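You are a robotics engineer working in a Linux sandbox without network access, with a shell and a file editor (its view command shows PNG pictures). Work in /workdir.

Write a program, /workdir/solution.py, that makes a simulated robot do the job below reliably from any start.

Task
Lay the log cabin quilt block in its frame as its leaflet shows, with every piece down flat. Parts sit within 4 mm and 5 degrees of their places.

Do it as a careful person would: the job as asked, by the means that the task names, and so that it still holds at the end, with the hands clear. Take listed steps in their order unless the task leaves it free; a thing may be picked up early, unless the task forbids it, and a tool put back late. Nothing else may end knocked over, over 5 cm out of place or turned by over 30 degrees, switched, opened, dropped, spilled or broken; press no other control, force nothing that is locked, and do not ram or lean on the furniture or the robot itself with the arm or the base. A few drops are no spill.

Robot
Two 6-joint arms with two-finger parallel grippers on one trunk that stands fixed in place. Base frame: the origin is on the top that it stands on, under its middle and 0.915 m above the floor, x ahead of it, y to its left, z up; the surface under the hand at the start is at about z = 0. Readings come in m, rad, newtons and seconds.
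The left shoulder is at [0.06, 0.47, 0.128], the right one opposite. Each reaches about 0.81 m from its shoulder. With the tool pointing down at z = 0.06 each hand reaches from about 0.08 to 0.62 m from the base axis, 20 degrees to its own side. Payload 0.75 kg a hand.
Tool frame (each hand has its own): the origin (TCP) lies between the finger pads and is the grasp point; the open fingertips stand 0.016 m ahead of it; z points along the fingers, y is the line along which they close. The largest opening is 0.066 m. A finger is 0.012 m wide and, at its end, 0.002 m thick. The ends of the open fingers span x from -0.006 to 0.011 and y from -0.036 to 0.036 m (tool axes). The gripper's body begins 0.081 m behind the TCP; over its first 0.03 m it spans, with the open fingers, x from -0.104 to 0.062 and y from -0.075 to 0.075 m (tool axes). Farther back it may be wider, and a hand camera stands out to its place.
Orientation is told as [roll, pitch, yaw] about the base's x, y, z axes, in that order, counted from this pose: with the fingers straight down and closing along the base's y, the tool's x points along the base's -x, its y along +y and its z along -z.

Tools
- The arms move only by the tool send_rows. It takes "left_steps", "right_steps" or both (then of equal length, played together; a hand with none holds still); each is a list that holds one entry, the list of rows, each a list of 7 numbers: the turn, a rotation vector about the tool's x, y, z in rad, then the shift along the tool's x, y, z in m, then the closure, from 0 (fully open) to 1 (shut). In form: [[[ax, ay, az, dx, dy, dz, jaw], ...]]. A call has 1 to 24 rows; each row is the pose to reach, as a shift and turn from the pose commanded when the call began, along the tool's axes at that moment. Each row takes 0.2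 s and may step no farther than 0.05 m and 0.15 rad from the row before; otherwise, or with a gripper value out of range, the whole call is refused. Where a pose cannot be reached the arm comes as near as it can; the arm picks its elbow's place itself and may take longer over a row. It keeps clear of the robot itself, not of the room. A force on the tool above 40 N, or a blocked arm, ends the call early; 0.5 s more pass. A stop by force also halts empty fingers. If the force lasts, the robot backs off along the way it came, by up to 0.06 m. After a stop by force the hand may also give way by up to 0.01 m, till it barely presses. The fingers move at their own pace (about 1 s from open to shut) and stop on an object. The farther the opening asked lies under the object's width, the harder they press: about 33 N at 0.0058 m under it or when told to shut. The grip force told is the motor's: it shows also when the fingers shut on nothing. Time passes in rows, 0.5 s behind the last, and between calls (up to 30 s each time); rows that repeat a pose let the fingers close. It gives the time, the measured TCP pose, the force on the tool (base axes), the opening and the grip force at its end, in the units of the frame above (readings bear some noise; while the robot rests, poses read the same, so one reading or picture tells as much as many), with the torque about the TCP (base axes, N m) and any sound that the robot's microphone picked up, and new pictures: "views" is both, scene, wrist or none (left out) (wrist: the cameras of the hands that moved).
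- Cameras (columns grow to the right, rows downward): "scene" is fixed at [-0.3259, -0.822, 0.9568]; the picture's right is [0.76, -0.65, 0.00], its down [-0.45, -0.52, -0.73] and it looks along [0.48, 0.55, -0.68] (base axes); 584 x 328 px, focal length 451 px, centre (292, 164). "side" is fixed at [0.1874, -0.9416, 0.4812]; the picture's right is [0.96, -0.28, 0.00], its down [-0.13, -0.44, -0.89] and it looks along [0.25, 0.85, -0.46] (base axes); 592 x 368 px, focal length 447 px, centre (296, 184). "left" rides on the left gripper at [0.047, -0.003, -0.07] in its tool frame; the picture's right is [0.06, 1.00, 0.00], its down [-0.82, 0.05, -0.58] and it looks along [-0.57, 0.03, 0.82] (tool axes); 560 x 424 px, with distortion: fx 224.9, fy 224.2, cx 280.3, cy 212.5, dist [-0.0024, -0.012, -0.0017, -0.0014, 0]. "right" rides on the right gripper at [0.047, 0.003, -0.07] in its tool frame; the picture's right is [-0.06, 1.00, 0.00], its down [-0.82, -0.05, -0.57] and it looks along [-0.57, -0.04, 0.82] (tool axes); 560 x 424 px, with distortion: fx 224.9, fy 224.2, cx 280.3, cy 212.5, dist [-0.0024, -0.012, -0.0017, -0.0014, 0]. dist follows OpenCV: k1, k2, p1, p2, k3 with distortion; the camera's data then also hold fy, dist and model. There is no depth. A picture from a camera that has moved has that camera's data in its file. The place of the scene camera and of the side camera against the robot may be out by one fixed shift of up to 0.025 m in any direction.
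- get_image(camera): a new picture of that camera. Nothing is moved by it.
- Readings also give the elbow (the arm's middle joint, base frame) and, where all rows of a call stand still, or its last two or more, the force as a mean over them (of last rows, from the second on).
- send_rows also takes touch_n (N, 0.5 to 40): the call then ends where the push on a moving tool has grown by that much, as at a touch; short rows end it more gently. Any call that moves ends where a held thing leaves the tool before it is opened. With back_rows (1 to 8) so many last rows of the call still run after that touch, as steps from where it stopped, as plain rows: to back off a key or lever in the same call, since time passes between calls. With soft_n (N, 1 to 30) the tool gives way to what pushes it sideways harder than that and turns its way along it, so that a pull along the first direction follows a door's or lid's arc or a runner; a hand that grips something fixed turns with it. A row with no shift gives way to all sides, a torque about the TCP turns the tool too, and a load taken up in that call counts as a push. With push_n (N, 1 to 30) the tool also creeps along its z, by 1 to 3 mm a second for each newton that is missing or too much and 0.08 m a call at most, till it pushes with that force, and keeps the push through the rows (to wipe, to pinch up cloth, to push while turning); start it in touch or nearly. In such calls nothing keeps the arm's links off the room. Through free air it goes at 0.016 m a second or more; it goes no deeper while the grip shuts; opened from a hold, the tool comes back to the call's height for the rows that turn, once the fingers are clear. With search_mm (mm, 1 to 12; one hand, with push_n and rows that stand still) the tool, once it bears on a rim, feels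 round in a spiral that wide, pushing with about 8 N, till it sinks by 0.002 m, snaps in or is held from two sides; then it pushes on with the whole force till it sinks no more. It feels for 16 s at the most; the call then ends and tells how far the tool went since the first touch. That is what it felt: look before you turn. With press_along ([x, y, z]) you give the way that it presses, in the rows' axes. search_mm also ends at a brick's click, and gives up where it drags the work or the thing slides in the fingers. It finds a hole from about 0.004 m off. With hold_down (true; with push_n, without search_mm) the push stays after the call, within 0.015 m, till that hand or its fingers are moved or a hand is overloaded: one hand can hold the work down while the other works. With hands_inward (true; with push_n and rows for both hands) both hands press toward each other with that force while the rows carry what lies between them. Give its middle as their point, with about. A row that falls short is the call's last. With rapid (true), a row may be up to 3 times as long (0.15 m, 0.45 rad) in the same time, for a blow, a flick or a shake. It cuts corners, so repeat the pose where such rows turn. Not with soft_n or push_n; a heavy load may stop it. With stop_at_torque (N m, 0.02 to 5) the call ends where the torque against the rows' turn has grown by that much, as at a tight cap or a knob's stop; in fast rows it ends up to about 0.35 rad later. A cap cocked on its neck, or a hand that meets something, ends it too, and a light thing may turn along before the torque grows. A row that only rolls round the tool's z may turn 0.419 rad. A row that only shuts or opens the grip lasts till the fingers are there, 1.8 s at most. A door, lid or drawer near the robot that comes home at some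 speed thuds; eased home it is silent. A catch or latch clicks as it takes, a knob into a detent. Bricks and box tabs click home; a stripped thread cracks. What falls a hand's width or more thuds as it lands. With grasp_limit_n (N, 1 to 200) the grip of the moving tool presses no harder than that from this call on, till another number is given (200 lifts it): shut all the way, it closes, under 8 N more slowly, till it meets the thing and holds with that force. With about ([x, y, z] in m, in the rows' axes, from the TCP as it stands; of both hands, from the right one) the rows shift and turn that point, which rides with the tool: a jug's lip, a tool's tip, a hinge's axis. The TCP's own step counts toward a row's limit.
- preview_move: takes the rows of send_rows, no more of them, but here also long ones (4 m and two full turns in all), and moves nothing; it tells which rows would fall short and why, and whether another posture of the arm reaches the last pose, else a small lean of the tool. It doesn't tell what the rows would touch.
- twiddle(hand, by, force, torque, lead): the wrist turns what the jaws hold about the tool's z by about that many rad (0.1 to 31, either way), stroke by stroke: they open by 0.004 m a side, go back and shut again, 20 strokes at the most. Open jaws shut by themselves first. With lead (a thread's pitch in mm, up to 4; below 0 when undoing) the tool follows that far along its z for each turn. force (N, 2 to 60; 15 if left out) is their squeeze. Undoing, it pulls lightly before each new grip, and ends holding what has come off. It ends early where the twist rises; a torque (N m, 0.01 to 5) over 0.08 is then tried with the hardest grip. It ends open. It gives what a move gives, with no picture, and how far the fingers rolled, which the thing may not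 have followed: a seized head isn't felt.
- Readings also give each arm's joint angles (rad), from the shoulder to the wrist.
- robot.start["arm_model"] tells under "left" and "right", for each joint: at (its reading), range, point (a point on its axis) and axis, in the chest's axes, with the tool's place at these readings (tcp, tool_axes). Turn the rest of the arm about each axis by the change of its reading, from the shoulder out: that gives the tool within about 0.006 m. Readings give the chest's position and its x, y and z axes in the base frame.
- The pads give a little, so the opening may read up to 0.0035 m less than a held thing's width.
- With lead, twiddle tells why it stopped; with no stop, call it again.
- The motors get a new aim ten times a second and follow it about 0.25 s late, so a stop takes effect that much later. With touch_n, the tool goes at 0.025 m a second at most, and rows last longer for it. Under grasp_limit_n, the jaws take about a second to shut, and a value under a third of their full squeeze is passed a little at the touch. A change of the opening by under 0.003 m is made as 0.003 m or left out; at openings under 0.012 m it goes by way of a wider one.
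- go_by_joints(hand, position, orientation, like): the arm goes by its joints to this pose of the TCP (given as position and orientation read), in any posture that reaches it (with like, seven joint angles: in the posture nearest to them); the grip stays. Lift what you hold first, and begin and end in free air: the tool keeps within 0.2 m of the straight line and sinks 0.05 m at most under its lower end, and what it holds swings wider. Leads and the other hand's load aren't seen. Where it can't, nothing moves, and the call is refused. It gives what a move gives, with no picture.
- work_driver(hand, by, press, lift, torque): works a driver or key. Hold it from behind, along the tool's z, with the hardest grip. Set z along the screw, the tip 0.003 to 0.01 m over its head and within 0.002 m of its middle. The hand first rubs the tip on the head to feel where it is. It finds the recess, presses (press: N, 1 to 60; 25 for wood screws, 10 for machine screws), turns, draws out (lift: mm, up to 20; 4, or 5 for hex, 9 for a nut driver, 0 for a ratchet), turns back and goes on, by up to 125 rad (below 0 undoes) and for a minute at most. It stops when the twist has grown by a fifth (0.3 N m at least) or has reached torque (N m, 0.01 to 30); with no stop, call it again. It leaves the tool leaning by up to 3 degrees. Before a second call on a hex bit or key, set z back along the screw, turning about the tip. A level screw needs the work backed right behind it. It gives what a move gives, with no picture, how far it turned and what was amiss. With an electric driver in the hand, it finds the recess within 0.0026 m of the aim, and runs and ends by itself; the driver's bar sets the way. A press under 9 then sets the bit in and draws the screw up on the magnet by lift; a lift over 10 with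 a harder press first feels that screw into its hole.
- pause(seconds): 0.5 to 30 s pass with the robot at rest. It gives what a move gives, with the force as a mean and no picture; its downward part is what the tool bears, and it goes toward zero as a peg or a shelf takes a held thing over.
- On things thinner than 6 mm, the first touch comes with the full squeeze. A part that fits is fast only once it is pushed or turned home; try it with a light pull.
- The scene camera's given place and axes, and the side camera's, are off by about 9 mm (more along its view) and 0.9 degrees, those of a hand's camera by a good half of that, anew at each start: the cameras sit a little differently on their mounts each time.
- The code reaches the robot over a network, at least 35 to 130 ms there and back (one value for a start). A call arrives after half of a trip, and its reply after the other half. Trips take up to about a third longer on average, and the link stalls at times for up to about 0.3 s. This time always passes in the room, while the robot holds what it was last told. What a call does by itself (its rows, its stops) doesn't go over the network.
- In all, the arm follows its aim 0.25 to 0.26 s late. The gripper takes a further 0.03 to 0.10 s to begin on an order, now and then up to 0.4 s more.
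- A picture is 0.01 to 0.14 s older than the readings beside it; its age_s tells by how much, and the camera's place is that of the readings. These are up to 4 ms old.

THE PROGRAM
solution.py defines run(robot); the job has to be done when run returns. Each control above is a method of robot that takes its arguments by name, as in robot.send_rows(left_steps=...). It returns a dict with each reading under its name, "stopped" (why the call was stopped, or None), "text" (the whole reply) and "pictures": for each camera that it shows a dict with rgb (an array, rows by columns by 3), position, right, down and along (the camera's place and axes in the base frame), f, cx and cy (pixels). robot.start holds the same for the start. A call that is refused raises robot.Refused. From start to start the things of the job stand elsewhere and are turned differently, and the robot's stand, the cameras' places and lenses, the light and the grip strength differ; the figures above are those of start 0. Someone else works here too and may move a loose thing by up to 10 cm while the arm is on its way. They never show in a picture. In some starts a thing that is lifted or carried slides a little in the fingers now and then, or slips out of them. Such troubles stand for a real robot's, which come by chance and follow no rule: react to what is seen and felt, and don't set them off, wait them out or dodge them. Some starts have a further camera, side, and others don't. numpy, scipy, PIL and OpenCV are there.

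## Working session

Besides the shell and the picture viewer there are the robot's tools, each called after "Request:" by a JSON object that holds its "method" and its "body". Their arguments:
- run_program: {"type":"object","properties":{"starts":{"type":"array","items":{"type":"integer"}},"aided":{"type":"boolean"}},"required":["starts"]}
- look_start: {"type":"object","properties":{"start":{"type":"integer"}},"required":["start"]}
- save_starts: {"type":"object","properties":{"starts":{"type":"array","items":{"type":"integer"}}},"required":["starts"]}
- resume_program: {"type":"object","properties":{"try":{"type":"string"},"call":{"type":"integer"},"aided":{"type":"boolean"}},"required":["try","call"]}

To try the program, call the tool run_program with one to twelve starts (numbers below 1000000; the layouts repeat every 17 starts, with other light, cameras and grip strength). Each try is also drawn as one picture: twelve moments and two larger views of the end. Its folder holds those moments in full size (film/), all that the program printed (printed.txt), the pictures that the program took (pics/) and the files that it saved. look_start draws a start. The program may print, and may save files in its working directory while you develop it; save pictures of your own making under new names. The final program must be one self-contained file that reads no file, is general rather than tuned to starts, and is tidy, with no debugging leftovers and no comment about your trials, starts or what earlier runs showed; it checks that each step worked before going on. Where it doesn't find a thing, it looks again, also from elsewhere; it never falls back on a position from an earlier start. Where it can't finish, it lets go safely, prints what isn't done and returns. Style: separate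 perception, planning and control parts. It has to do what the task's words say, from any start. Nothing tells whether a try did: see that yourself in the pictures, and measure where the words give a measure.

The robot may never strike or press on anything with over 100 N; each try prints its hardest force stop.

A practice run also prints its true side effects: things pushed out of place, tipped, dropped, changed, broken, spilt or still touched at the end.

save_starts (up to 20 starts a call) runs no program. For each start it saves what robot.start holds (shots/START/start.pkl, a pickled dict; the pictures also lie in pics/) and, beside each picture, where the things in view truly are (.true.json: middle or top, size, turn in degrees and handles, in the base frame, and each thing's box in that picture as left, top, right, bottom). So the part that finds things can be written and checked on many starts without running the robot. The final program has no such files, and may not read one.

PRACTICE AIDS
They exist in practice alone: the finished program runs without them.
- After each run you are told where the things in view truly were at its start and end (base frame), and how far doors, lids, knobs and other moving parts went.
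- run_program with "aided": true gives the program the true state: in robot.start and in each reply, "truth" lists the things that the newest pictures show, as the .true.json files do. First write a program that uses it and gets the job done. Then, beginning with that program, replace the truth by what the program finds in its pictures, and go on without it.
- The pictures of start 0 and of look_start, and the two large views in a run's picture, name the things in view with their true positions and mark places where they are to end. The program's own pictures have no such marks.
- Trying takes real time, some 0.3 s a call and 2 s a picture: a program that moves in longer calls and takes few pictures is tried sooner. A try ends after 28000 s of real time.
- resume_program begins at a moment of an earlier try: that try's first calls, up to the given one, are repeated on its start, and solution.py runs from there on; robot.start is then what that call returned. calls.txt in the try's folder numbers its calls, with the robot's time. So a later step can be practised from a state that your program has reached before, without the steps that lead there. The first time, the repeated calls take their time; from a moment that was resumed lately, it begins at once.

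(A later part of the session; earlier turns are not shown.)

```bash
cd /workdir && cat src/2_perception.py
```

```text
# ======================================================================================
# Perception
# ======================================================================================

# Per material its shades, lit and shaded: hue and its tolerance in degrees, then the ranges of
# saturation and of brightness, where the table's white has brightness 1.
SHADES = {
    'blue': [(222, 12, 0.25, 1.0, 0.12, 2.0)],
    'purple': [(266, 14, 0.20, 1.0, 0.12, 2.0)],
    'green': [(125, 22, 0.18, 1.0, 0.12, 2.0)],
    'red': [(358, 7, 0.42, 1.0, 0.15, 2.0)],
    'yellow': [(53, 6, 0.24, 1.0, 0.70, 2.0), (43, 7, 0.50, 1.0, 0.30, 2.0)],
    'pink': [(322, 20, 0.06, 0.35, 0.85, 2.0), (338, 10, 0.20, 0.48, 0.30, 1.0)],
    'cream': [(52, 28, 0.025, 0.11, 1.00, 2.0), (38, 10, 0.10, 0.30, 0.50, 0.92)],
    'rim': [(0, 24, 0.06, 0.42, 0.15, 0.78)],
    'wood': [(40, 12, 0.12, 0.55, 0.65, 2.0)],
}
MATERIALS = list(SHADES)

# The outline of the finger on the tool's +y side as its camera sees it, y counted from the pad:
# along the inner back edge to the tip, then up the outer front edge and out along its carriage.
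FINGERTIP = 16 * MM
FINGER_OUTLINE = np.array([(-21.6, 4.7, -30), (-4.75, 0, 16), (4.75, 0, 16), (4.75, 3.1, 16),
                           (10.4, 15.1, -12), (13.0, 20.5, -24), (14.5, 70, -24)]) * MM

PROFILE_STEP = 0.5          # pixels between the samples across an edge


def table_white(rgb):
    """The colour of the table: the median of the bright pixels that have hardly any hue."""
    pixels = rgb.reshape(-1, 3).astype(np.float32)
    most, least = pixels.max(1), pixels.min(1)
    pale = (most - least < 0.14 * most) & (most < 253)
    pale &= least > 0.8 * np.percentile(least[pale], 90)
    return np.median(pixels[pale], axis=0)


def finger_outlines(opening):
    outline = FINGER_OUTLINE + (0, opening / 2, 0)
    return outline, outline * (1, -1, 1)


class Picture:
    """A hand camera's picture, freed of lens distortion, with the pose that it was taken from."""

    def __init__(self, data, white, calibration, angles, mount):
        self.calibration, self.angles, self.mount = calibration, angles, mount
        self.place()
        self.focal = np.array([data['f'], data.get('fy', data['f'])])
        self.centre = np.array([data['cx'], data['cy']])
        lens = np.array([[self.focal[0], 0, self.centre[0]], [0, self.focal[1], self.centre[1]], [0, 0, 1]])
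        self.extent = np.array(data['rgb'].shape[1::-1])
        maps = cv2.initUndistortRectifyMap(lens, np.asarray(data.get('dist', np.zeros(5)), float), None, lens,
                                           tuple(map(int, self.extent)), cv2.CV_32FC1)
        self.rgb = cv2.remap(data['rgb'].astype(np.float32), *maps, cv2.INTER_CUBIC,
                             borderMode=cv2.BORDER_REPLICATE)
        self.clear = np.zeros(self.rgb.shape[:2], np.float32)       # 1 where the room can be seen
        self.clear[3:-3, 3:-3] = 1
        self._hsv = cv2.cvtColor(np.maximum(cv2.GaussianBlur(self.rgb, (0, 0), 0.8), 1) / white,
                                 cv2.COLOR_RGB2HSV)
        self._likeness = {}

    def place(self):
        """Brings the poses up to date with the arm's calibration."""
        self.tool = self.calibration.tool(self.angles)
        self.camera = self.tool @ self.mount

    def _hide(self, corners, margin):
        polygon = np.int32(corners.round())
        cv2.fillPoly(self.clear, [polygon], 0)
        cv2.polylines(self.clear, [polygon], True, 0, 2 * margin + 1)

    def hide_fingers(self, opening):
        for outline in finger_outlines(opening):
            corners = self.pixels(apply(inv(self.mount), outline))
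            back = corners[1] + 1000 * unit(corners[0] - corners[1])
            out = corners[-2] + 1000 * unit(corners[-1] - corners[-2])
            self._hide(np.vstack([back, corners[1:-1], out]), 4)

    def hide_piece(self, piece):
        self._hide(cv2.convexHull(np.float32(self.project(piece.corners()))), 3)

    def pixels(self, in_camera):
        return in_camera[..., :2] / np.maximum(in_camera[..., 2:], 1e-3) * self.focal + self.centre

    def project(self, points):
        return self.pixels(apply(inv(self.camera), points))

    def rays(self, pixels):
        flat = (pixels - self.centre) / self.focal
        return np.concatenate([flat, np.ones_like(flat[..., :1])], -1) @ self.camera[:3, :3].T

    def likeness(self, material):
        """Per pixel, from 0 to 1, how well its colour suits the material."""
        if material not in self._likeness:
            hue, saturation, value = cv2.split(self._hsv)
            self._likeness[material] = np.max([
                ramp(abs(wrap(hue - middle, 360)), 1.5 * tolerance, 0.8 * tolerance)
                * ramp(saturation, 0.7 * pale, 1.2 * pale) * ramp(saturation, 1.25 * strong, 0.9 * strong)
                * ramp(value, dark - 0.07, dark + 0.05) * ramp(value, bright + 0.08, bright - 0.04)
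                for middle, tolerance, pale, strong, dark, bright in SHADES[material]], axis=0).astype(np.float32)
        return self._likeness[material]


def sample(image, pixels):
    """Values of the image at an array of pixels; 0 outside it."""
    if not pixels.size:
        return np.zeros(pixels.shape[:-1] + image.shape[2:], np.float32)
    grid = np.clip(pixels, -9, 9999).astype(np.float32).reshape(len(pixels), -1, 2)
    return cv2.remap(image, grid, None, cv2.INTER_LINEAR).reshape(pixels.shape[:-1] + image.shape[2:])


def face_label(body_index, material, axis, sign):
    return (body_index * len(MATERIALS) + MATERIALS.index(material)) * 6 + 2 * axis + (sign > 0)


def faces_seen(picture, bodies, pixels):
    """The label of the modelled face that each pixel shows, -1 for none."""
    rays = picture.rays(pixels).reshape(-1, 3)
    labels, nearest = np.full(len(rays), -1), np.full(len(rays), np.inf)
    for index, body in enumerate(bodies):
        origin = apply(inv(body.pose), picture.camera[:3, 3])
        slope = 1 / ((rays @ body.pose[:3, :3]).T + 1e-12)
        for box in body.boxes:
            middle, reach = (box.centre - origin)[:, None] * slope, box.half[:, None] * abs(slope)
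            entries = middle - reach
            enter = entries.max(0)
            hit = np.flatnonzero((enter < (middle + reach).min(0)) & (enter > 0) & (enter < nearest))
            axis = entries[:, hit].argmax(0)
            labels[hit] = face_label(index, box.material, axis, -slope[axis, hit])
            nearest[hit] = enter[hit]
    return labels.reshape(pixels.shape[:-1])


def box_edges(box):
    """Per edge its middle, its half as a vector, and its two faces as (axis, sign), the top first."""
    for along, first, second in ((0, 2, 1), (1, 2, 0), (2, 0, 1)):
        for one in (1, -1):
            for other in (1, -1):
                middle = np.zeros(3)
                middle[[first, second]] = one * box.half[first], other * box.half[second]
                yield box.centre + middle, np.eye(3)[along] * box.half[along], ((first, one), (second, other))


class Edges:
    """Points on the model edges that the picture should show, and the search across them."""

    SPACING = 3 * MM

    def __init__(self, picture, bodies, measured):
        self.picture, self.bodies = picture, bodies
        rows = []
        for index, body in enumerate(bodies):
            if body in measured:
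                rows += self._facing_edges(index, body, len(rows))
        table = np.vstack(rows) if rows else np.zeros((0, 15))
        in_camera = apply(inv(picture.camera), table[:, :3])
        table = table[(in_camera[:, 2] > 0.02) & (sample(picture.clear, picture.pixels(in_camera)) > 0.99)]
        pixel = picture.project(table[:, :3])
        along = picture.project(table[:, :3] + table[:, 3:6]) - pixel
        normal = unit(along[:, ::-1] * (1, -1))
        inward = picture.project(table[:, :3] + table[:, 6:9]) - pixel
        normal *= np.where((normal * inward).sum(1) > 0, -1, 1)[:, None]
        around = faces_seen(picture, bodies, pixel[:, None] + normal[:, None] * np.c_[[-3, -0.6, 0.6, 3]])
        looks = np.where(around < 0, -1, around % (6 * len(MATERIALS)))     # faces that look alike show no edge
        materials = np.where(around < 0, -1, looks // 6)
        rounded = (materials[:, 1:3] == MATERIALS.index('rim')).all(1)      # nor do the faces of the rim
        seen = (around[:, 1] == table[:, 9]) & (looks[:, 1] != looks[:, 2]) & ~rounded
        table, around = table[seen], around[seen]
        self.point, self.pixel, self.normal = table[:, :3], pixel[seen], normal[seen]
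        self.owner, self.edge, self.of_top, self.of_end, self.crease = table[:, 10:15].astype(int).T
        self.length = np.minimum(norm(along[seen], axis=1), 8)
        self.edge_length = np.bincount(self.edge, self.length)[self.edge]
        self.alone = (around[:, 0] == around[:, 1]) & (around[:, 2] == around[:, 3])
        self.inside, self.outside = materials[seen, 1], materials[seen, 3]

    def _facing_edges(self, index, body, number):
        eye, rotation, rows = apply(inv(body.pose), self.picture.camera[:3, 3]), body.pose[:3, :3], []
        for box in body.boxes:
            for middle, half, faces in box_edges(box):
                facing = [face for face in faces if (eye - middle)[face[0]] * face[1] > 0]
                in_shadow = box.material == 'wood' and faces[0] == (2, -1)
                if not facing or in_shadow or norm(half) < 4 * MM:
                    continue
                face = facing[0]
                other = faces[1] if face == faces[0] else faces[0]
                count = max(3, int(2 * norm(half) / self.SPACING))
                points = middle + np.outer((np.arange(count) + 1) * 2 / (count + 1) - 1, half)
                facts = np.r_[rotation @ half * 2 / (count + 1), -other[1] * MM * rotation[:, other[0]],
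                              face_label(index, box.material, *face), index, number + len(rows),
                              faces[0] == (2, 1), half[0] == 0, len(facing) == 2]
                rows.append(np.c_[apply(body.pose, points), np.tile(facts, (count, 1))])
        return rows

    def _across(self, image, reach):
        steps = np.arange(-reach, reach + 0.01, PROFILE_STEP)
        line = self.pixel[:, None] + self.normal[:, None] * steps[:, None]
        along = self.normal[:, None, ::-1] * (1, -1)
        return np.mean([sample(image, line + along * offset) for offset in (-1.5, 0, 1.5)], axis=0)

    def _slopes(self, reach):
        """The change of colour over two pixels at each step across the edges."""
        colours = self._across(self.picture.rgb, reach + 1)
        clear = self._across(self.picture.clear, reach + 1) > 0.99
        return (colours[:, 4:] - colours[:, :-4]) * (clear[:, 4:] & clear[:, :-4])[..., None]

    def evidence(self, reach):
        """How well each step across each edge suits that edge, by contrast and by colour."""
        slopes = self._slopes(reach)
        strength = norm(slopes, axis=2)
        score = 0.5 * strength / (strength + 20)
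        darkening = -slopes.mean(2)
        score += 0.4 * (self.crease & self.of_top)[:, None] * darkening / (abs(darkening) + 15)
        boundary = self.inside != self.outside
        for material in np.unique(np.r_[self.inside, self.outside]):
            if material >= 0:
                likeness = self._across(self.picture.likeness(MATERIALS[material]), reach + 2)
                fall = likeness[:, :-8] - likeness[:, 8:]
                sense = 0.6 * (self.inside == material) - 0.3 * (self.outside == material)
                score += (boundary * sense)[:, None] * fall
        clear = self._across(self.picture.clear, reach) > 0.99
        return np.where(clear, score, 0.15)

    def offsets(self, reach):
        """Where, in pixels, the picture's edge lies across each point, and how strong it is."""
        strength = norm(self._slopes(reach + 1), axis=2)
        steps = np.arange(-reach, reach + 0.01, PROFILE_STEP)
        inner = strength[:, 2:-2]
        peaks = (inner >= strength[:, 1:-3]) & (inner >= strength[:, 3:-1])
        best = (peaks * inner / (1 + (steps / reach) ** 2)).argmax(1)
        rows = np.arange(len(best))
        before, peak, after = (strength[rows, best + 2 + step] for step in (-2, 0, 2))
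        fraction = np.clip((after - before) / (2 * np.maximum(2 * peak - before - after, 1e-3)), -0.5, 0.5)
        return steps[best] + fraction, peak * peaks[rows, best]

    def jacobian(self, measured):
        """Pixels across each edge per shift and turn of the tool, then of each measured body."""
        camera = self.picture.camera
        seen = apply(inv(camera), self.point)
        scaled = self.normal * self.picture.focal / seen[:, 2:]
        push = np.c_[scaled, -(scaled * seen[:, :2]).sum(1) / seen[:, 2]] @ camera[:3, :3].T

        def about(placement):
            return np.c_[push, np.cross(self.point - placement[:3, 3], push)]

        return np.hstack([-about(self.picture.tool)] +
                         [about(body.pose) * (self.owner == self.bodies.index(body))[:, None] for body in measured])


def best_step(evidence, weights, jacobian, offset):
    """The step, in spreads, that brings the most evidence onto the edges: a cross-entropy search.
    offset is how many spreads the pose already lies from the expected one."""
    random = np.random.default_rng(0)
    middle = evidence.shape[1] // 2
    rows = np.arange(len(evidence)) * evidence.shape[1]
    mean, covariance = np.zeros(len(offset)), np.eye(len(offset)) * 1.5
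    best = mean
    for blur in (5, 4, 3, 2, 1.5, 1):
        smooth = gaussian_filter1d(evidence, blur, axis=1)
        smooth[:, [0, -1]] = 0
        steps = random.multivariate_normal(mean, covariance + 1e-6 * np.eye(len(mean)), 1200)
        steps[0], steps[1] = 0, best
        columns = np.clip(steps @ jacobian.T / PROFILE_STEP + middle + 0.5, 0, 2 * middle).astype(int)
        merit = 80 * smooth.ravel()[columns + rows] @ weights / weights.sum() - 0.5 * ((steps + offset) ** 2).sum(1)
        elite = steps[np.argsort(-merit)[:50]]
        best, mean, covariance = elite[0], elite.mean(0), 1.5 * np.atleast_2d(np.cov(elite.T))
    return best


class Support(namedtuple('Support', 'length edges ends colour')):
    def confirms(self, ends=0, share=0.65):
        """The picture shows the body there, with at least so many ends and that share of its edges."""
        return (self.length > 60 and self.edges > share and self.colour > share - 0.1
                and len(self.ends) >= ends and all(end > 0.35 for end in self.ends))


class Belief:
    """The covariance of the errors of some things' estimates, as a Kalman filter keeps it."""

    def __init__(self, things):
        ends = np.cumsum([thing.UNKNOWNS for thing in things])
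        self.slots = {thing: slice(end - thing.UNKNOWNS, end) for thing, end in zip(things, ends)}
        self.covariance = np.zeros((ends[-1], ends[-1]))

    def fade(self, thing, kept):
        """Keeps only this share of each of the thing's errors."""
        shares = np.ones(len(self.covariance))
        shares[self.slots[thing]] = kept
        self.covariance *= np.outer(shares, shares)

    def loosen(self, effects):
        """Adds independent errors; effects tells per thing how each of them moves its unknowns."""
        root = np.zeros((len(self.covariance), next(iter(effects.values())).shape[1]))
        for thing, effect in effects.items():
            root[self.slots[thing]] = effect
        self.covariance += root @ root.T

    def unsettle(self, body, own, riders=()):
        """The body may have moved by a spread in its own axes, and the riders along with it."""
        motion = np.kron(np.eye(2), body.pose[:3, :3]) * own
        self.loosen({each: np.r_[motion[:3] + np.cross(motion[3:].T, each.pose[:3, 3] - body.pose[:3, 3]).T,
                                 motion[3:]] for each in (body, *riders)})

    def put(self, body, placement, own):
        body.pose = placement
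        self.fade(body, 0)
        self.unsettle(body, own)
        return self


class Fit:
    """Changes the estimates, as far as the belief allows, until the edges of the measured bodies
    lie on the picture's.  Its own unknowns are independent and counted in standard deviations."""

    FAINTEST_EDGE = 9

    def __init__(self, belief, picture, bodies, measured):
        self.belief, self.picture, self.bodies, self.measured = belief, picture, list(bodies), measured
        effect = np.zeros((1 + len(measured), 6, len(belief.covariance)))
        if picture.calibration in belief.slots:
            effect[0, :, belief.slots[picture.calibration]] = picture.calibration.jacobian(picture.angles)
        for rows, body in zip(effect[1:], measured):
            rows[:, belief.slots[body]] = np.eye(6)
        effect = np.vstack(effect)
        variances, axes = np.linalg.eigh(effect @ belief.covariance @ effect.T)
        deviations, axes = np.sqrt(variances[variances > 1e-12]), axes[:, variances > 1e-12]
        self.root, self.gain = axes * deviations, belief.covariance @ effect.T @ axes / deviations
        self.first = {thing: thing.estimate for thing in belief.slots if thing.estimate is not None}
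        self.moved, self.information = np.zeros(len(deviations)), np.eye(len(deviations))

    def _move(self, step):
        self.moved = self.moved + step
        changes = self.gain @ self.moved
        for thing, estimate in self.first.items():
            thing.adjust(estimate, changes[self.belief.slots[thing]])
        self.picture.place()

    def conclude(self, confirmed):
        """Adds what the picture told to the belief if it is confirmed, and else takes it all back."""
        if confirmed:
            self.belief.covariance -= self.gain @ (np.eye(len(self.moved)) - inv(self.information)) @ self.gain.T
        else:
            self._move(-self.moved)
        return confirmed

    def search(self, *bodies):
        """Coarse alignment of bodies that move as one, as far across the picture as they may be off."""
        for share, farthest in ((1, 35), (0.4, 12)):
            edges = Edges(self.picture, self.bodies, bodies)
            if len(edges.point) < 8:
                break
            some = slice(None, None, 1 + len(edges.point) // 400)
            jacobian = edges.jacobian(self.measured)[some] @ self.root
            reach = int(min(farthest, share * (4 * np.percentile(norm(jacobian, axis=1), 90) + 3)))
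            if reach > 4:
                weights = (edges.length / np.sqrt(edges.edge_length + 10))[some]
                ways = np.linalg.svd(jacobian * np.sqrt(weights)[:, None], full_matrices=False)[2][:6]
                self._move(best_step(edges.evidence(reach)[some], weights, jacobian @ ways.T, ways @ self.moved) @ ways)
        return self

    def refine(self):
        """Fine alignment of all together, by robust least squares."""
        for reach in (3, 2, 1.5):
            edges = Edges(self.picture, self.bodies, self.measured)
            if not len(edges.point):
                break
            offsets, strength = edges.offsets(reach)
            jacobian = edges.jacobian(self.measured)
            shared = 0.12 ** 2 + (0.12 * MM * norm(jacobian[:, :3], axis=1)) ** 2     # by a whole edge
            trust = edges.length / (5 * 0.4 ** 2 + edges.edge_length * shared)
            trust *= ramp(strength, self.FAINTEST_EDGE - 3, 25) * np.where(edges.alone, 1, 0.1)
            jacobian, step = jacobian @ self.root, np.zeros(len(self.moved))
            for scale in np.array([1, 0.6, 0.4, 0.3]) * reach:
                weights = trust / (1 + ((offsets - jacobian @ step) / scale) ** 2) ** 2
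                self.information = jacobian.T @ (jacobian * weights[:, None]) + np.eye(len(step))
                step = np.linalg.solve(self.information, jacobian.T @ (weights * offsets) - self.moved)
            self._move(step)
        return self

    def support(self, *bodies):
        """How far the picture bears the bodies out: the length of their edges in view, the share
        of it that is found, that share at each end in view, and the share of the right colour."""
        edges = Edges(self.picture, self.bodies, bodies)
        if len(edges.point) < 8:
            return Support(0, 0, [], 0)
        offsets, strength = edges.offsets(2)
        found = (abs(offsets) < np.where(edges.alone, 1.0, 2.0)) & (strength > self.FAINTEST_EDGE)
        across = edges.normal[:, None] * np.c_[[2.5, 4, 5.5]]
        inside, outside = edges.pixel[:, None] - across, edges.pixel[:, None] + across
        colour = np.zeros(len(found))
        for material in np.unique(edges.inside):
            mine = edges.inside == material
            colour[mine] = sample(self.picture.likeness(MATERIALS[material]), inside[mine]).max(1)
        ends = []
        for edge in np.unique(edges.edge[(edges.of_top & edges.of_end) > 0]):
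            mine = edges.edge == edge
            if mine.sum() >= 4:
                within, beyond = (np.median(sample(self.picture.rgb, side[mine]), axis=(0, 1))
                                  for side in (inside, outside))
                shown = found[mine].mean() * ramp(norm(within - beyond), 8, 18)
                merges = (edges.inside == edges.outside)[mine].mean() > 0.5 and not edges.crease[mine].any()
                ends.append(colour[mine].mean() * (0.5 if merges else shown))
        return Support(edges.length.sum(), np.average(found, weights=edges.length), ends,
                       np.average(colour, weights=edges.length))


class Print:
    """The dots on a piece's top, as one picture shows them.  In later pictures they tell how the
    piece lies, also where its ends merge with what is behind them."""

    STEP = 0.6 * MM
    MARGIN = 1.5 * MM
    FARTHEST_SLIDE = 40     # steps
    FAIR_MATCH, GOOD_MATCH = 0.75, 0.95

    def __init__(self, picture, piece):
        self.piece = piece
        self.points, self.strip = self._grid(0), self._grid(self.FARTHEST_SLIDE)
        colours = sample(picture.rgb, picture.project(apply(piece.pose, self.points)))
        self.channel = np.median(colours, axis=(0, 1)).argmin()
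        self.shade, self.known = self._flattened(picture, piece.pose, self.points)

    def _grid(self, beyond):
        rows, columns = (self.piece.size[:2] / 2 - self.MARGIN) // self.STEP + (beyond, 0)
        x, y = np.mgrid[-rows:rows + 1, -columns:columns + 1] * self.STEP
        return np.dstack([x, y, np.full(x.shape, self.piece.size[2] / 2)])

    def _flattened(self, picture, placement, points):
        pixels = picture.project(apply(placement, points))
        shade = np.log(np.maximum(sample(picture.rgb, pixels)[..., self.channel], 0) + 20)
        return shade, np.float32(sample(picture.clear, pixels) > 0.99)

    @staticmethod
    def _dots(shade, known, blur):
        """The shade without its grain and without the slow changes of the light."""
        fine, coarse = (cv2.GaussianBlur(shade * known, (0, 0), width)
                        / (cv2.GaussianBlur(known, (0, 0), width) + 1e-6) for width in (blur, 2.5 + blur))
        return (fine - coarse) * known

    def _slide(self, picture, placement):
        """The best match of the print, and its pose, among poses that differ by a slide lengthwise."""
        shade, clear = self._flattened(picture, placement, self.strip)
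        seen, dots = self._dots(shade, clear, 1.5), self._dots(self.shade, self.known, 1.5)
        seen, dots = (np.tanh(image / (2 * dots.std() + 1e-6)) for image in (seen, dots))
        product, energy = (cv2.matchTemplate(*pair, cv2.TM_CCORR)[:, 0]
                           for pair in ((seen, dots), (seen ** 2, self.known)))
        matches = product / np.sqrt(np.maximum(energy, 0) * (dots ** 2).sum() + 1e-6)
        return matches.max(), placement @ shift((matches.argmax() - self.FARTHEST_SLIDE) * self.STEP)

    def _settle(self, picture, guess):
        """The match and the pose after least squares on the shades."""
        own, moved = self.piece.freedom(4, 2, 3, 6), np.zeros(6)
        own[3] = 1 * DEG
        for blur in (3, 3, 2, 2, 1.2, 1.2, 1.2):
            placement = guess @ twist(moved * own)
            shade, clear = self._flattened(picture, placement, self.points)
            both = clear * self.known
            inner = cv2.erode(both, np.ones((3, 3))) > 0
            if inner.sum() < 0.4 * self.known.sum() + 1:
                return 0, guess
            seen, dots = (self._dots(image, both, blur) for image in (shade, self.shade))
            slope, points = np.dstack(np.gradient(seen, self.STEP))[inner], self.points[inner]
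            seen, dots, rays = seen[inner], dots[inner], points - apply(inv(placement), picture.camera[:3, 3])
            push = np.c_[slope, -(slope * rays[:, :2]).sum(1) / rays[:, 2]]
            jacobian = np.c_[push, np.cross(points, push)] * own
            misses = dots * seen.std() / (dots.std() + 1e-9) - seen
            weights = 1 / (8 * np.pi * blur ** 2 * (misses.var() + 0.25 * misses ** 2) + 1e-12)
            moved += np.linalg.solve(jacobian.T @ (jacobian * weights[:, None]) + np.eye(6),
                                     jacobian.T @ (weights * misses) - moved)
        return seen @ dots / (norm(seen) * norm(dots) + 1e-9), guess @ twist(moved * own)

    def locate(self, picture, guess):
        """The pose, at the guess or slid and tipped from it, at which the print shows; else None."""
        match, placement = self._settle(picture, guess)
        if match < self.GOOD_MATCH:
            tries = [self._slide(picture, guess @ shift(z=up * MM) @ spin(y=pitch * DEG))
                     for up in (-6, -3, 0, 3) for pitch in range(-24, 25, 3)]
            other = self._settle(picture, max(tries, key=itemgetter(0))[1])
            match, placement = max((match, placement), other, key=itemgetter(0))
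        return placement if match >= self.FAIR_MATCH else None


def calibrate_mount(pictures, nominal):
    """The camera's true pose in the tool frame, from the outline of the fingers in pictures that
    are given as (picture, opening).  Returns it with the share of the outline that was found."""
    limits = spread(5, 5, 0.5, 0.5)
    views = []
    for picture, opening in pictures:
        points, tangents = [], []
        for outline, sense in zip(finger_outlines(opening), (1, -1)):
            for corner, count in ((0, 24), (1, 6), (3, 24)):
                side = outline[corner + 1] - outline[corner]
                points.append(outline[corner] + np.outer((np.arange(count) + 1) / (count + 1), side))
                tangents.append(np.tile(unit(side) * sense * MM, (count, 1)))
        views.append((picture, picture.rgb.max(2), np.vstack(points), np.vstack(tangents)))

    def outline_in(picture, points, tangents, steps):
        mounts = nominal[:3, :3] @ Rotation.from_rotvec(steps[:, 3:] * limits[3:]).as_matrix()
        eyes = nominal[:3, 3] + steps[:, :3] * limits[:3]
        pixel, ahead = (picture.pixels((place - eyes[:, None]) @ mounts) for place in (points, points + tangents))
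        return pixel, unit((ahead - pixel)[..., ::-1] * (1, -1))

    def contrast(steps, blur):
        shares = []
        for picture, brightness, points, tangents in views:
            smooth = cv2.GaussianBlur(brightness, (0, 0), blur)
            pixel, normal = outline_in(picture, points, tangents, steps)
            inside, outside = (sample(smooth, pixel + normal * sense * max(blur, 0.8)) for sense in (-1, 1))
            shares.append((outside - inside) / (abs(outside - inside) + 60))
        return np.hstack(shares)

    random = np.random.default_rng(0)
    mean, covariance = np.zeros(6), np.eye(6) * 1.5
    for blur in (8, 6, 4, 3, 2, 1.5, 1, 0.7, 0.5, 0.5, 0.5, 0.5):
        steps = random.multivariate_normal(mean, covariance, 1000)
        elite = steps[np.argsort(0.5 * (steps ** 2).sum(1) - 300 * contrast(steps, blur).mean(1))[:60]]
        mean, covariance = elite.mean(0), 2 * np.cov(elite.T)
    mount = pose(nominal[:3, 3] + mean[:3] * limits[:3], nominal[:3, :3] @ turn(mean[3:] * limits[3:]))
    return mount, (contrast(mean[None], 0.5) > 0.2).mean()
```

```bash
cd /workdir && cat src/3_scene.py src/4_control.py
```

```text
class HandCamera:
    """Turns the robot's replies into pictures, once it knows how it sits on the hand."""

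    def __init__(self, start, calibration):
        self.calibration, self.side = calibration, calibration.chain.side
        data = start['pictures'][self.side]
        axes = Rotation.from_matrix(np.c_[data['right'], data['down'], data['along']]).as_matrix()
        self.mount = inv(read_tool(start, self.side) @ Calibration.PADS) @ pose(data['position'], axes)
        self.white = table_white(data['rgb'])

    def picture(self, reply):
        picture = Picture(reply['pictures'][self.side], self.white, self.calibration,
                          self.calibration.chain.angles_in(reply), self.mount)
        picture.hide_fingers(reply[self.side + '_opening'])
        return picture

    def calibrate(self, replies):
        self.white = np.median([table_white(reply['pictures'][self.side]['rgb']) for reply in replies], axis=0)
        views = [(self.picture(reply), reply[self.side + '_opening']) for reply in replies]
        mount, share = calibrate_mount(views, self.mount)
        if share > 0.7:
            self.mount = mount
        return share > 0.7


class TopView:
    """What a picture shows, laid out as seen from straight above, for matching outlines."""

    def __init__(self, picture, step):
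        self.picture, self.step = picture, step
        eye, ahead = picture.camera[:3, 3], picture.camera[:3, 2]
        axis = self._axis(max(0.3, 1.1 * eye[2]))
        self.grid = eye[:2] + eye[2] * ahead[:2] + np.dstack(np.meshgrid(axis, axis, indexing='ij'))

    def _axis(self, radius):
        return np.arange(-(radius // self.step), radius // self.step + 1) * self.step

    def layer(self, image, height):
        return sample(image, self.picture.project(np.dstack([self.grid, np.full(self.grid.shape[:2], height)])))

    def matches(self, terms, radius, period, count):
        """The best (score, position, yaw) for a sum of terms (layer, stencil(x, y), weight)."""
        x, y = np.meshgrid(self._axis(radius), self._axis(radius), indexing='ij')
        yaws = np.arange(-period / 2, period / 2, 5 * DEG)
        scores = np.zeros((len(yaws),) + self.grid.shape[:2], np.float32)
        for score, cos, sin in zip(scores, np.cos(yaws), np.sin(yaws)):
            for layer, stencil, weight in terms:
                kernel = np.float32(stencil(abs(cos * x + sin * y), abs(cos * y - sin * x)))
                score += cv2.filter2D(layer, -1, weight * kernel / kernel.sum(), borderType=cv2.BORDER_CONSTANT)
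        best = scores.max(0)
        peaks = np.argwhere((best == cv2.dilate(best, np.ones((9, 9)))) & (best > 0.25))
        return [(best[row, column], self.grid[row, column], yaws[scores[:, row, column].argmax()])
                for row, column in sorted(peaks, key=lambda peak: -best[tuple(peak)])[:count]]


def frame_candidates(picture):
    """Poses at which a square of dark rim shows, the camera being a little higher or lower."""
    def band(inner, outer):
        return lambda x, y: (inner <= np.maximum(x, y)) & (np.maximum(x, y) < outer)

    view, eye, found = TopView(picture, 4 * MM), picture.camera[:3, 3], []
    for scale in (0.93, 1, 1.07):
        rim, wood = (view.layer(picture.likeness(material) * picture.clear, eye[2] - scale * (eye[2] - RIM_TOP))
                     for material in ('rim', 'wood'))
        terms = [(rim, band(OPENING, OUTSIDE), 1), (rim, band(OUTSIDE + 6 * MM, OUTSIDE + 20 * MM), -0.5),
                 (rim, band(OPENING - 20 * MM, OPENING - 6 * MM), -0.5), (wood, band(0, OPENING), 0.3)]
        found += [(score, level((*eye[:2] + (position - eye[:2]) / scale, 0), yaw))
                  for score, position, yaw in view.matches(terms, 0.19, np.pi / 2, 1)]
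    return [placement for _, placement in sorted(found, key=lambda match: -match[0])]


def piece_candidates(picture, piece, base):
    """Poses at which the piece's colour fills its outline, if it lies at the height base."""
    view = TopView(picture, 3 * MM)
    length, width, height = piece.size
    levels = (base + 0.2 * height, base + height)
    clear = np.minimum(*(view.layer(picture.clear, z) for z in levels))
    filled = np.minimum(*(view.layer(picture.likeness(piece.colour), z) for z in levels)) * clear

    def inside(x, y, margin=0.0):
        return (x < length / 2 + margin) & (y < width / 2 + margin)

    terms = [(1.5 * filled - 0.5 * clear, inside, 1),
             (filled, lambda x, y: inside(x, y, 12 * MM) & (y > width / 2 + 3 * MM), -0.5),
             (filled, lambda x, y: inside(x, y, 12 * MM) & (x > length / 2 + 3 * MM) & (y < width / 2), -0.5)]
    return [level((*position, base + height / 2), yaw)
            for _, position, yaw in view.matches(terms, length / 2 + 25 * MM, np.pi, 3)]


class Scene:
    """Where the frame and the pieces are.  Each picture refines that and the arms' calibration."""

    NEARBY = 0.08       # how far a calibration's remainder holds

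    def __init__(self, calibrations):
        self.frame = Frame()
        self.pieces = [Piece(entry) for entry in PATTERN]
        self.held = None
        self.belief = Belief([*calibrations, self.frame, *self.pieces])
        for calibration in calibrations:
            self.belief.loosen({calibration: np.diag(Calibration.SPREAD)})
        self._viewpoints = {}

    def bodies(self):
        return [body for body in [self.frame] + self.pieces if body.pose is not None and body is not self.held]

    def on_frame(self):
        return [body for body in self.bodies() if body.on_frame]

    def unsettle(self, body, own):
        self.belief.unsettle(body, own, self.on_frame() if body is self.frame else ())

    def put(self, piece, placement, own):
        """Notes the piece at a new pose, known within a spread."""
        self.belief.put(piece, placement, own)
        piece.on_frame = (self.frame.pose is not None and
                          abs(apply(inv(self.frame.pose), placement[:3, 3])[:2]).max() < OUTSIDE)

    def enter(self, picture):
        """Lets the calibration's remainder fade with the way from that camera's last picture."""
        calibration = picture.calibration
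        step = difference(picture.tool, self._viewpoints.get(calibration, picture.tool))
        self._viewpoints[calibration] = picture.tool
        kept = np.ones(Calibration.UNKNOWNS)
        kept[Calibration.REMAINDER] = 0.95 * np.exp(-(norm(step[:3]) + 0.1 * norm(step[3:])) / self.NEARBY)
        calibration.estimate = calibration.estimate * kept
        self.belief.fade(calibration, kept)
        self.belief.loosen({calibration: np.diag(np.sqrt(1 - kept ** 2) * Calibration.SPREAD)})
        picture.place()

    def follow_frame(self, picture, *unsettled, length=150, share=0.65):
        """Aligns the frame and what rests on it with the picture, and tells whether they are there.
        The unsettled pieces are left out."""
        group = [body for body in self.on_frame() if body not in unsettled]
        fit = Fit(self.belief, picture, self.bodies(), group).search(*group).refine()
        support = fit.support(*group)
        return fit.conclude(support.length > length and support._replace(ends=[]).confirms(share=share))

    def follow_piece(self, picture, piece):
        """Aligns the piece with the picture, and tells whether it is about where it was."""
        placement = piece.print.locate(picture, piece.pose) if piece.print else None
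        if placement is not None:
            self.put(piece, placement, piece.freedom(0.3, 0.3, 0.3, 0.3))
            return True
        fit = Fit(self.belief, picture, self.bodies(), [piece]).search(piece).refine()
        return fit.conclude(fit.support(piece).confirms(ends=1))

    def follow_held(self, picture, grip):
        """The held piece's pose in the tool frame, or None if it is not about where grip says."""
        piece = self.held
        piece.pose = piece.print.locate(picture, picture.tool @ grip)
        if piece.pose is None:
            alone = Belief([piece]).put(piece, picture.tool @ grip, piece.freedom(1, 0.7, 2, 2))
            fit = Fit(alone, picture, self.bodies() + [piece], [piece]).search(piece).refine()
            if not fit.support(piece).confirms(ends=1):
                return None
        picture.hide_piece(piece)
        return inv(picture.tool) @ piece.pose

    def shows(self, picture, piece):
        """Whether the piece's top is in view and has its colour."""
        pixels = picture.project(apply(piece.pose, (np.mgrid[-0.4:0.4:9j, -0.3:0.3:3j, 0.5:1].reshape(3, -1).T
                                                    * piece.size)))
        bodies = self.bodies()
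        mine = faces_seen(picture, bodies, pixels) == face_label(bodies.index(piece), piece.colour, 2, 1)
        pixels = pixels[mine & (sample(picture.clear, pixels) > 0.99)]
        return len(pixels) > 3 and sample(picture.likeness(piece.colour), pixels).mean() > 0.4

    def clearance(self, points, piece):
        """How far the points keep from the table and from all bodies but the piece."""
        return min([points[:, 2].min()] +
                   [(abs(apply(inv(body.pose), points) - box.centre) - box.half).max(1).min()
                    for body in self.bodies() if body is not piece for box in body.boxes])

    def find_frame(self, picture):
        """Looks for the frame all over the picture; what rests on it goes along."""
        frame = self.frame
        before = {body: body.pose for body in self.on_frame()}
        last = before.get(frame, pose())
        for candidate in frame_candidates(picture):
            frame.pose = level(candidate[:3, 3], yaw_of(last) + wrap(yaw_of(candidate) - yaw_of(last), np.pi / 2))
            for body in before:
                body.pose = frame.pose @ inv(last) @ before[body]
            self.unsettle(frame, spread(8, 0, 0, 3))
            if self.follow_frame(picture, length=700, share=0.8):
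                return True
        frame.pose = None
        for body in before:
            body.pose = before[body]
        return False

    def find_piece(self, picture, piece, anyhow=False):
        """Looks for the piece all over the picture: lying flat on a tray, or else lying anyhow."""
        piece.pose = piece.print = None
        if (picture.likeness(piece.colour) * picture.clear).sum() < 80:
            return False
        others = self.bodies()
        guesses = [(TRAY_FLOOR, 0)]
        if anyhow:
            guesses += [(FLOOR, 0), (0.035, 0), (0.012, 12), (0.03, 12)]
        best, best_merit = None, 0
        for base, tilt in guesses:
            for candidate in piece_candidates(picture, piece, base):
                if candidate[0, 3] > WORK_DEPTH:
                    continue
                alone = Belief([piece]).put(piece, candidate, piece.freedom(6, 5, 6, tilt))
                fit = Fit(alone, picture, others + [piece], [piece]).search(piece).refine()
                support = fit.support(piece)
                merit = support.edges + 0.3 * support.colour - 0.04 * bool(tilt)
                if support.confirms(ends=2, share=0.8) and merit > best_merit and not self._taken(piece, others):
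                    best, best_merit = (piece.pose, tilt), merit
        piece.pose = None
        if best:
            self.put(piece, best[0], piece.freedom(5, 5, 4, best[1] / 3))
        return best is not None

    @staticmethod
    def _taken(piece, others):
        """Whether the piece's middle would lie within another piece of its colour."""
        return any((abs(apply(inv(other.pose), piece.pose[:3, 3])) < other.size / 2).all()
                   for other in others if isinstance(other, Piece) and other.colour == piece.colour)


# ======================================================================================
# Control
# ======================================================================================

class Arm:
    """Moves one hand to true poses.

    Each soft joint only moves once its command leads it by enough to overcome weight and
    friction, so the rows carry that lead.  The last row of a move leads by the weight alone, so
    that the joints do not creep on.
    """

    WIDEST = 0.066
    FAST, SLOW, GENTLE = 28 * MM, 12 * MM, 3 * MM       # mean way per row
    TURN_PER_METRE = 3.2                                # a row's turn per way

    def __init__(self, robot, side):
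        self.robot, self.side = robot, side
        self.chain = Chain(robot.start, side)
        self.calibration = Calibration(self.chain)
        self.reply = robot.start
        self.command = None                 # the pose last sent; unknown at first and after a stop
        self.closure = 0.0
        self.learnt = np.zeros((2, 6))      # additions to the leads, backward and forward

    @property
    def angles(self):
        return self.chain.angles_in(self.reply)

    @property
    def tool(self):
        return self.calibration.tool(self.angles)

    @property
    def opening(self):
        return self.reply[self.side + '_opening']

    def _command_for(self, angles, directions):
        """The pose to send for these angles, the joints moving backward (-1), forward (1) or not."""
        reach = norm((self.chain.forward(angles)[0][:3, 3] - self.chain.shoulder)[:2])
        backward, forward = self.learnt + 1e-3 * np.array([[-3, -1.5 - 87 * reach, -13, -2.5, -4, -3],
                                                           [3, 9.5 - 29 * reach, 0.5, 2.5, 5, 3]])
        return self.chain.forward(angles + (backward + forward + directions * (forward - backward)) / 2)[0]

    def _path(self, goals, pace):
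        """Poses a row apart, easing into and out of each goal."""
        path = [self.tool]
        for goal in goals:
            first = path[-1]
            step = difference(goal, first)
            rows = int(np.ceil(max(norm(step[:3]), norm(step[3:]) / self.TURN_PER_METRE) / pace)) + 1
            path += [displaced(first, step * (1 - np.cos(np.pi * row / rows)) / 2) for row in range(1, rows + 1)]
        return path[1:]

    def _follow(self, goals, pace):
        """Goes through the poses.  Gives the joints' last directions and their misses."""
        angles = [self.angles]
        for tool in self._path(goals, pace):
            angles.append(self.calibration.angles_for(tool, angles[-1]))
        changes = np.diff(angles, axis=0)
        directions = np.sign(changes) * (abs(changes) > 1e-4)
        commands = [self._command_for(*row) for row in zip(angles, np.vstack([directions[0], directions]))]
        self._send(commands + [commands[-1], self._command_for(angles[-1], 0)])
        return directions[-1], angles[-1] - self.angles

    def _send(self, commands):
        poses = [self.command]
        for command in commands:
            first = poses[-1]
            step = difference(command, first)
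            parts = int(max(norm(step[:3]) / 0.049, norm(step[3:]) / 0.147)) + 1
            poses += [displaced(first, step * (part + 1) / parts) for part in range(parts)]
        for batch in np.array_split(poses[1:], np.ceil((len(poses) - 1) / 24)):
            self._rows([[*turn_of(step), *step[:3, 3]] for step in inv(self.command) @ batch])
            self.command = batch[-1]

    def _rows(self, rows):
        rows = [[*map(float, row), self.closure] for row in rows]
        self._call(self.robot.send_rows, views='none', **{self.side + '_steps': [rows]})

    def _call(self, control, **arguments):
        try:
            self.reply = control(**arguments)
            trouble = self.reply['stopped'] or ('out of reach' if 'out of reach' in self.reply['text'] else None)
        except self.robot.Refused as refusal:
            trouble = refusal
        if trouble:
            self.command = None
            raise Mishap(f'the {self.side} arm stopped: {trouble}')

    def move(self, *goals, pace=FAST, within=None):
        """Goes through the poses; in free air, within tells how near to settle at the last."""
        directions, misses = self._follow(goals, pace)
        for _ in range(4 if within else 0):
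            for row, direction in enumerate((-1, 1)):
                self.learnt[row] += 0.15 * misses * (directions == direction)
            self.learnt = np.clip(self.learnt, -6e-3, 6e-3)
            miss = difference(goals[-1], self.tool)
            if max(abs(miss[:3]).max(), 0.1 * abs(miss[3:]).max()) < within:
                break
            directions, misses = self._follow(goals[-1:], self.GENTLE)

    def regain(self, height):
        """Rises to free air and levels the hand by the joints, after which the command is known."""
        if self.tool[2, 3] < height - 0.01:
            self.command = self._command_for(self.angles, 0)
            self._follow([self.chain.drawn_in(shift(z=height - self.tool[2, 3]) @ self.tool)], self.SLOW)
        reading = read_tool(self.reply, self.side)
        yaw = float(yaw_of(reading @ FINGERS_DOWN))
        goal = self.chain.drawn_in(level(reading[:3, 3], yaw) @ FINGERS_DOWN)
        self._call(self.robot.go_by_joints, hand=self.side, position=goal[:3, 3].tolist(),
                   orientation=[0.0, 0.0, yaw], like=list(self.reply[self.side + '_joint angles']))
        self.command = goal

    def set_fingers(self, opening, wait=True):
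        """Sets the opening at once, or else during the next move."""
        self.closure = float(np.clip(1 - opening / self.WIDEST, 0, 1))
        if wait:
            self._rows([np.zeros(6)])

    def photograph(self):
        """The last readings together with a new picture."""
        return {**self.reply, 'pictures': self.robot.get_image(camera=self.side)['pictures']}
```

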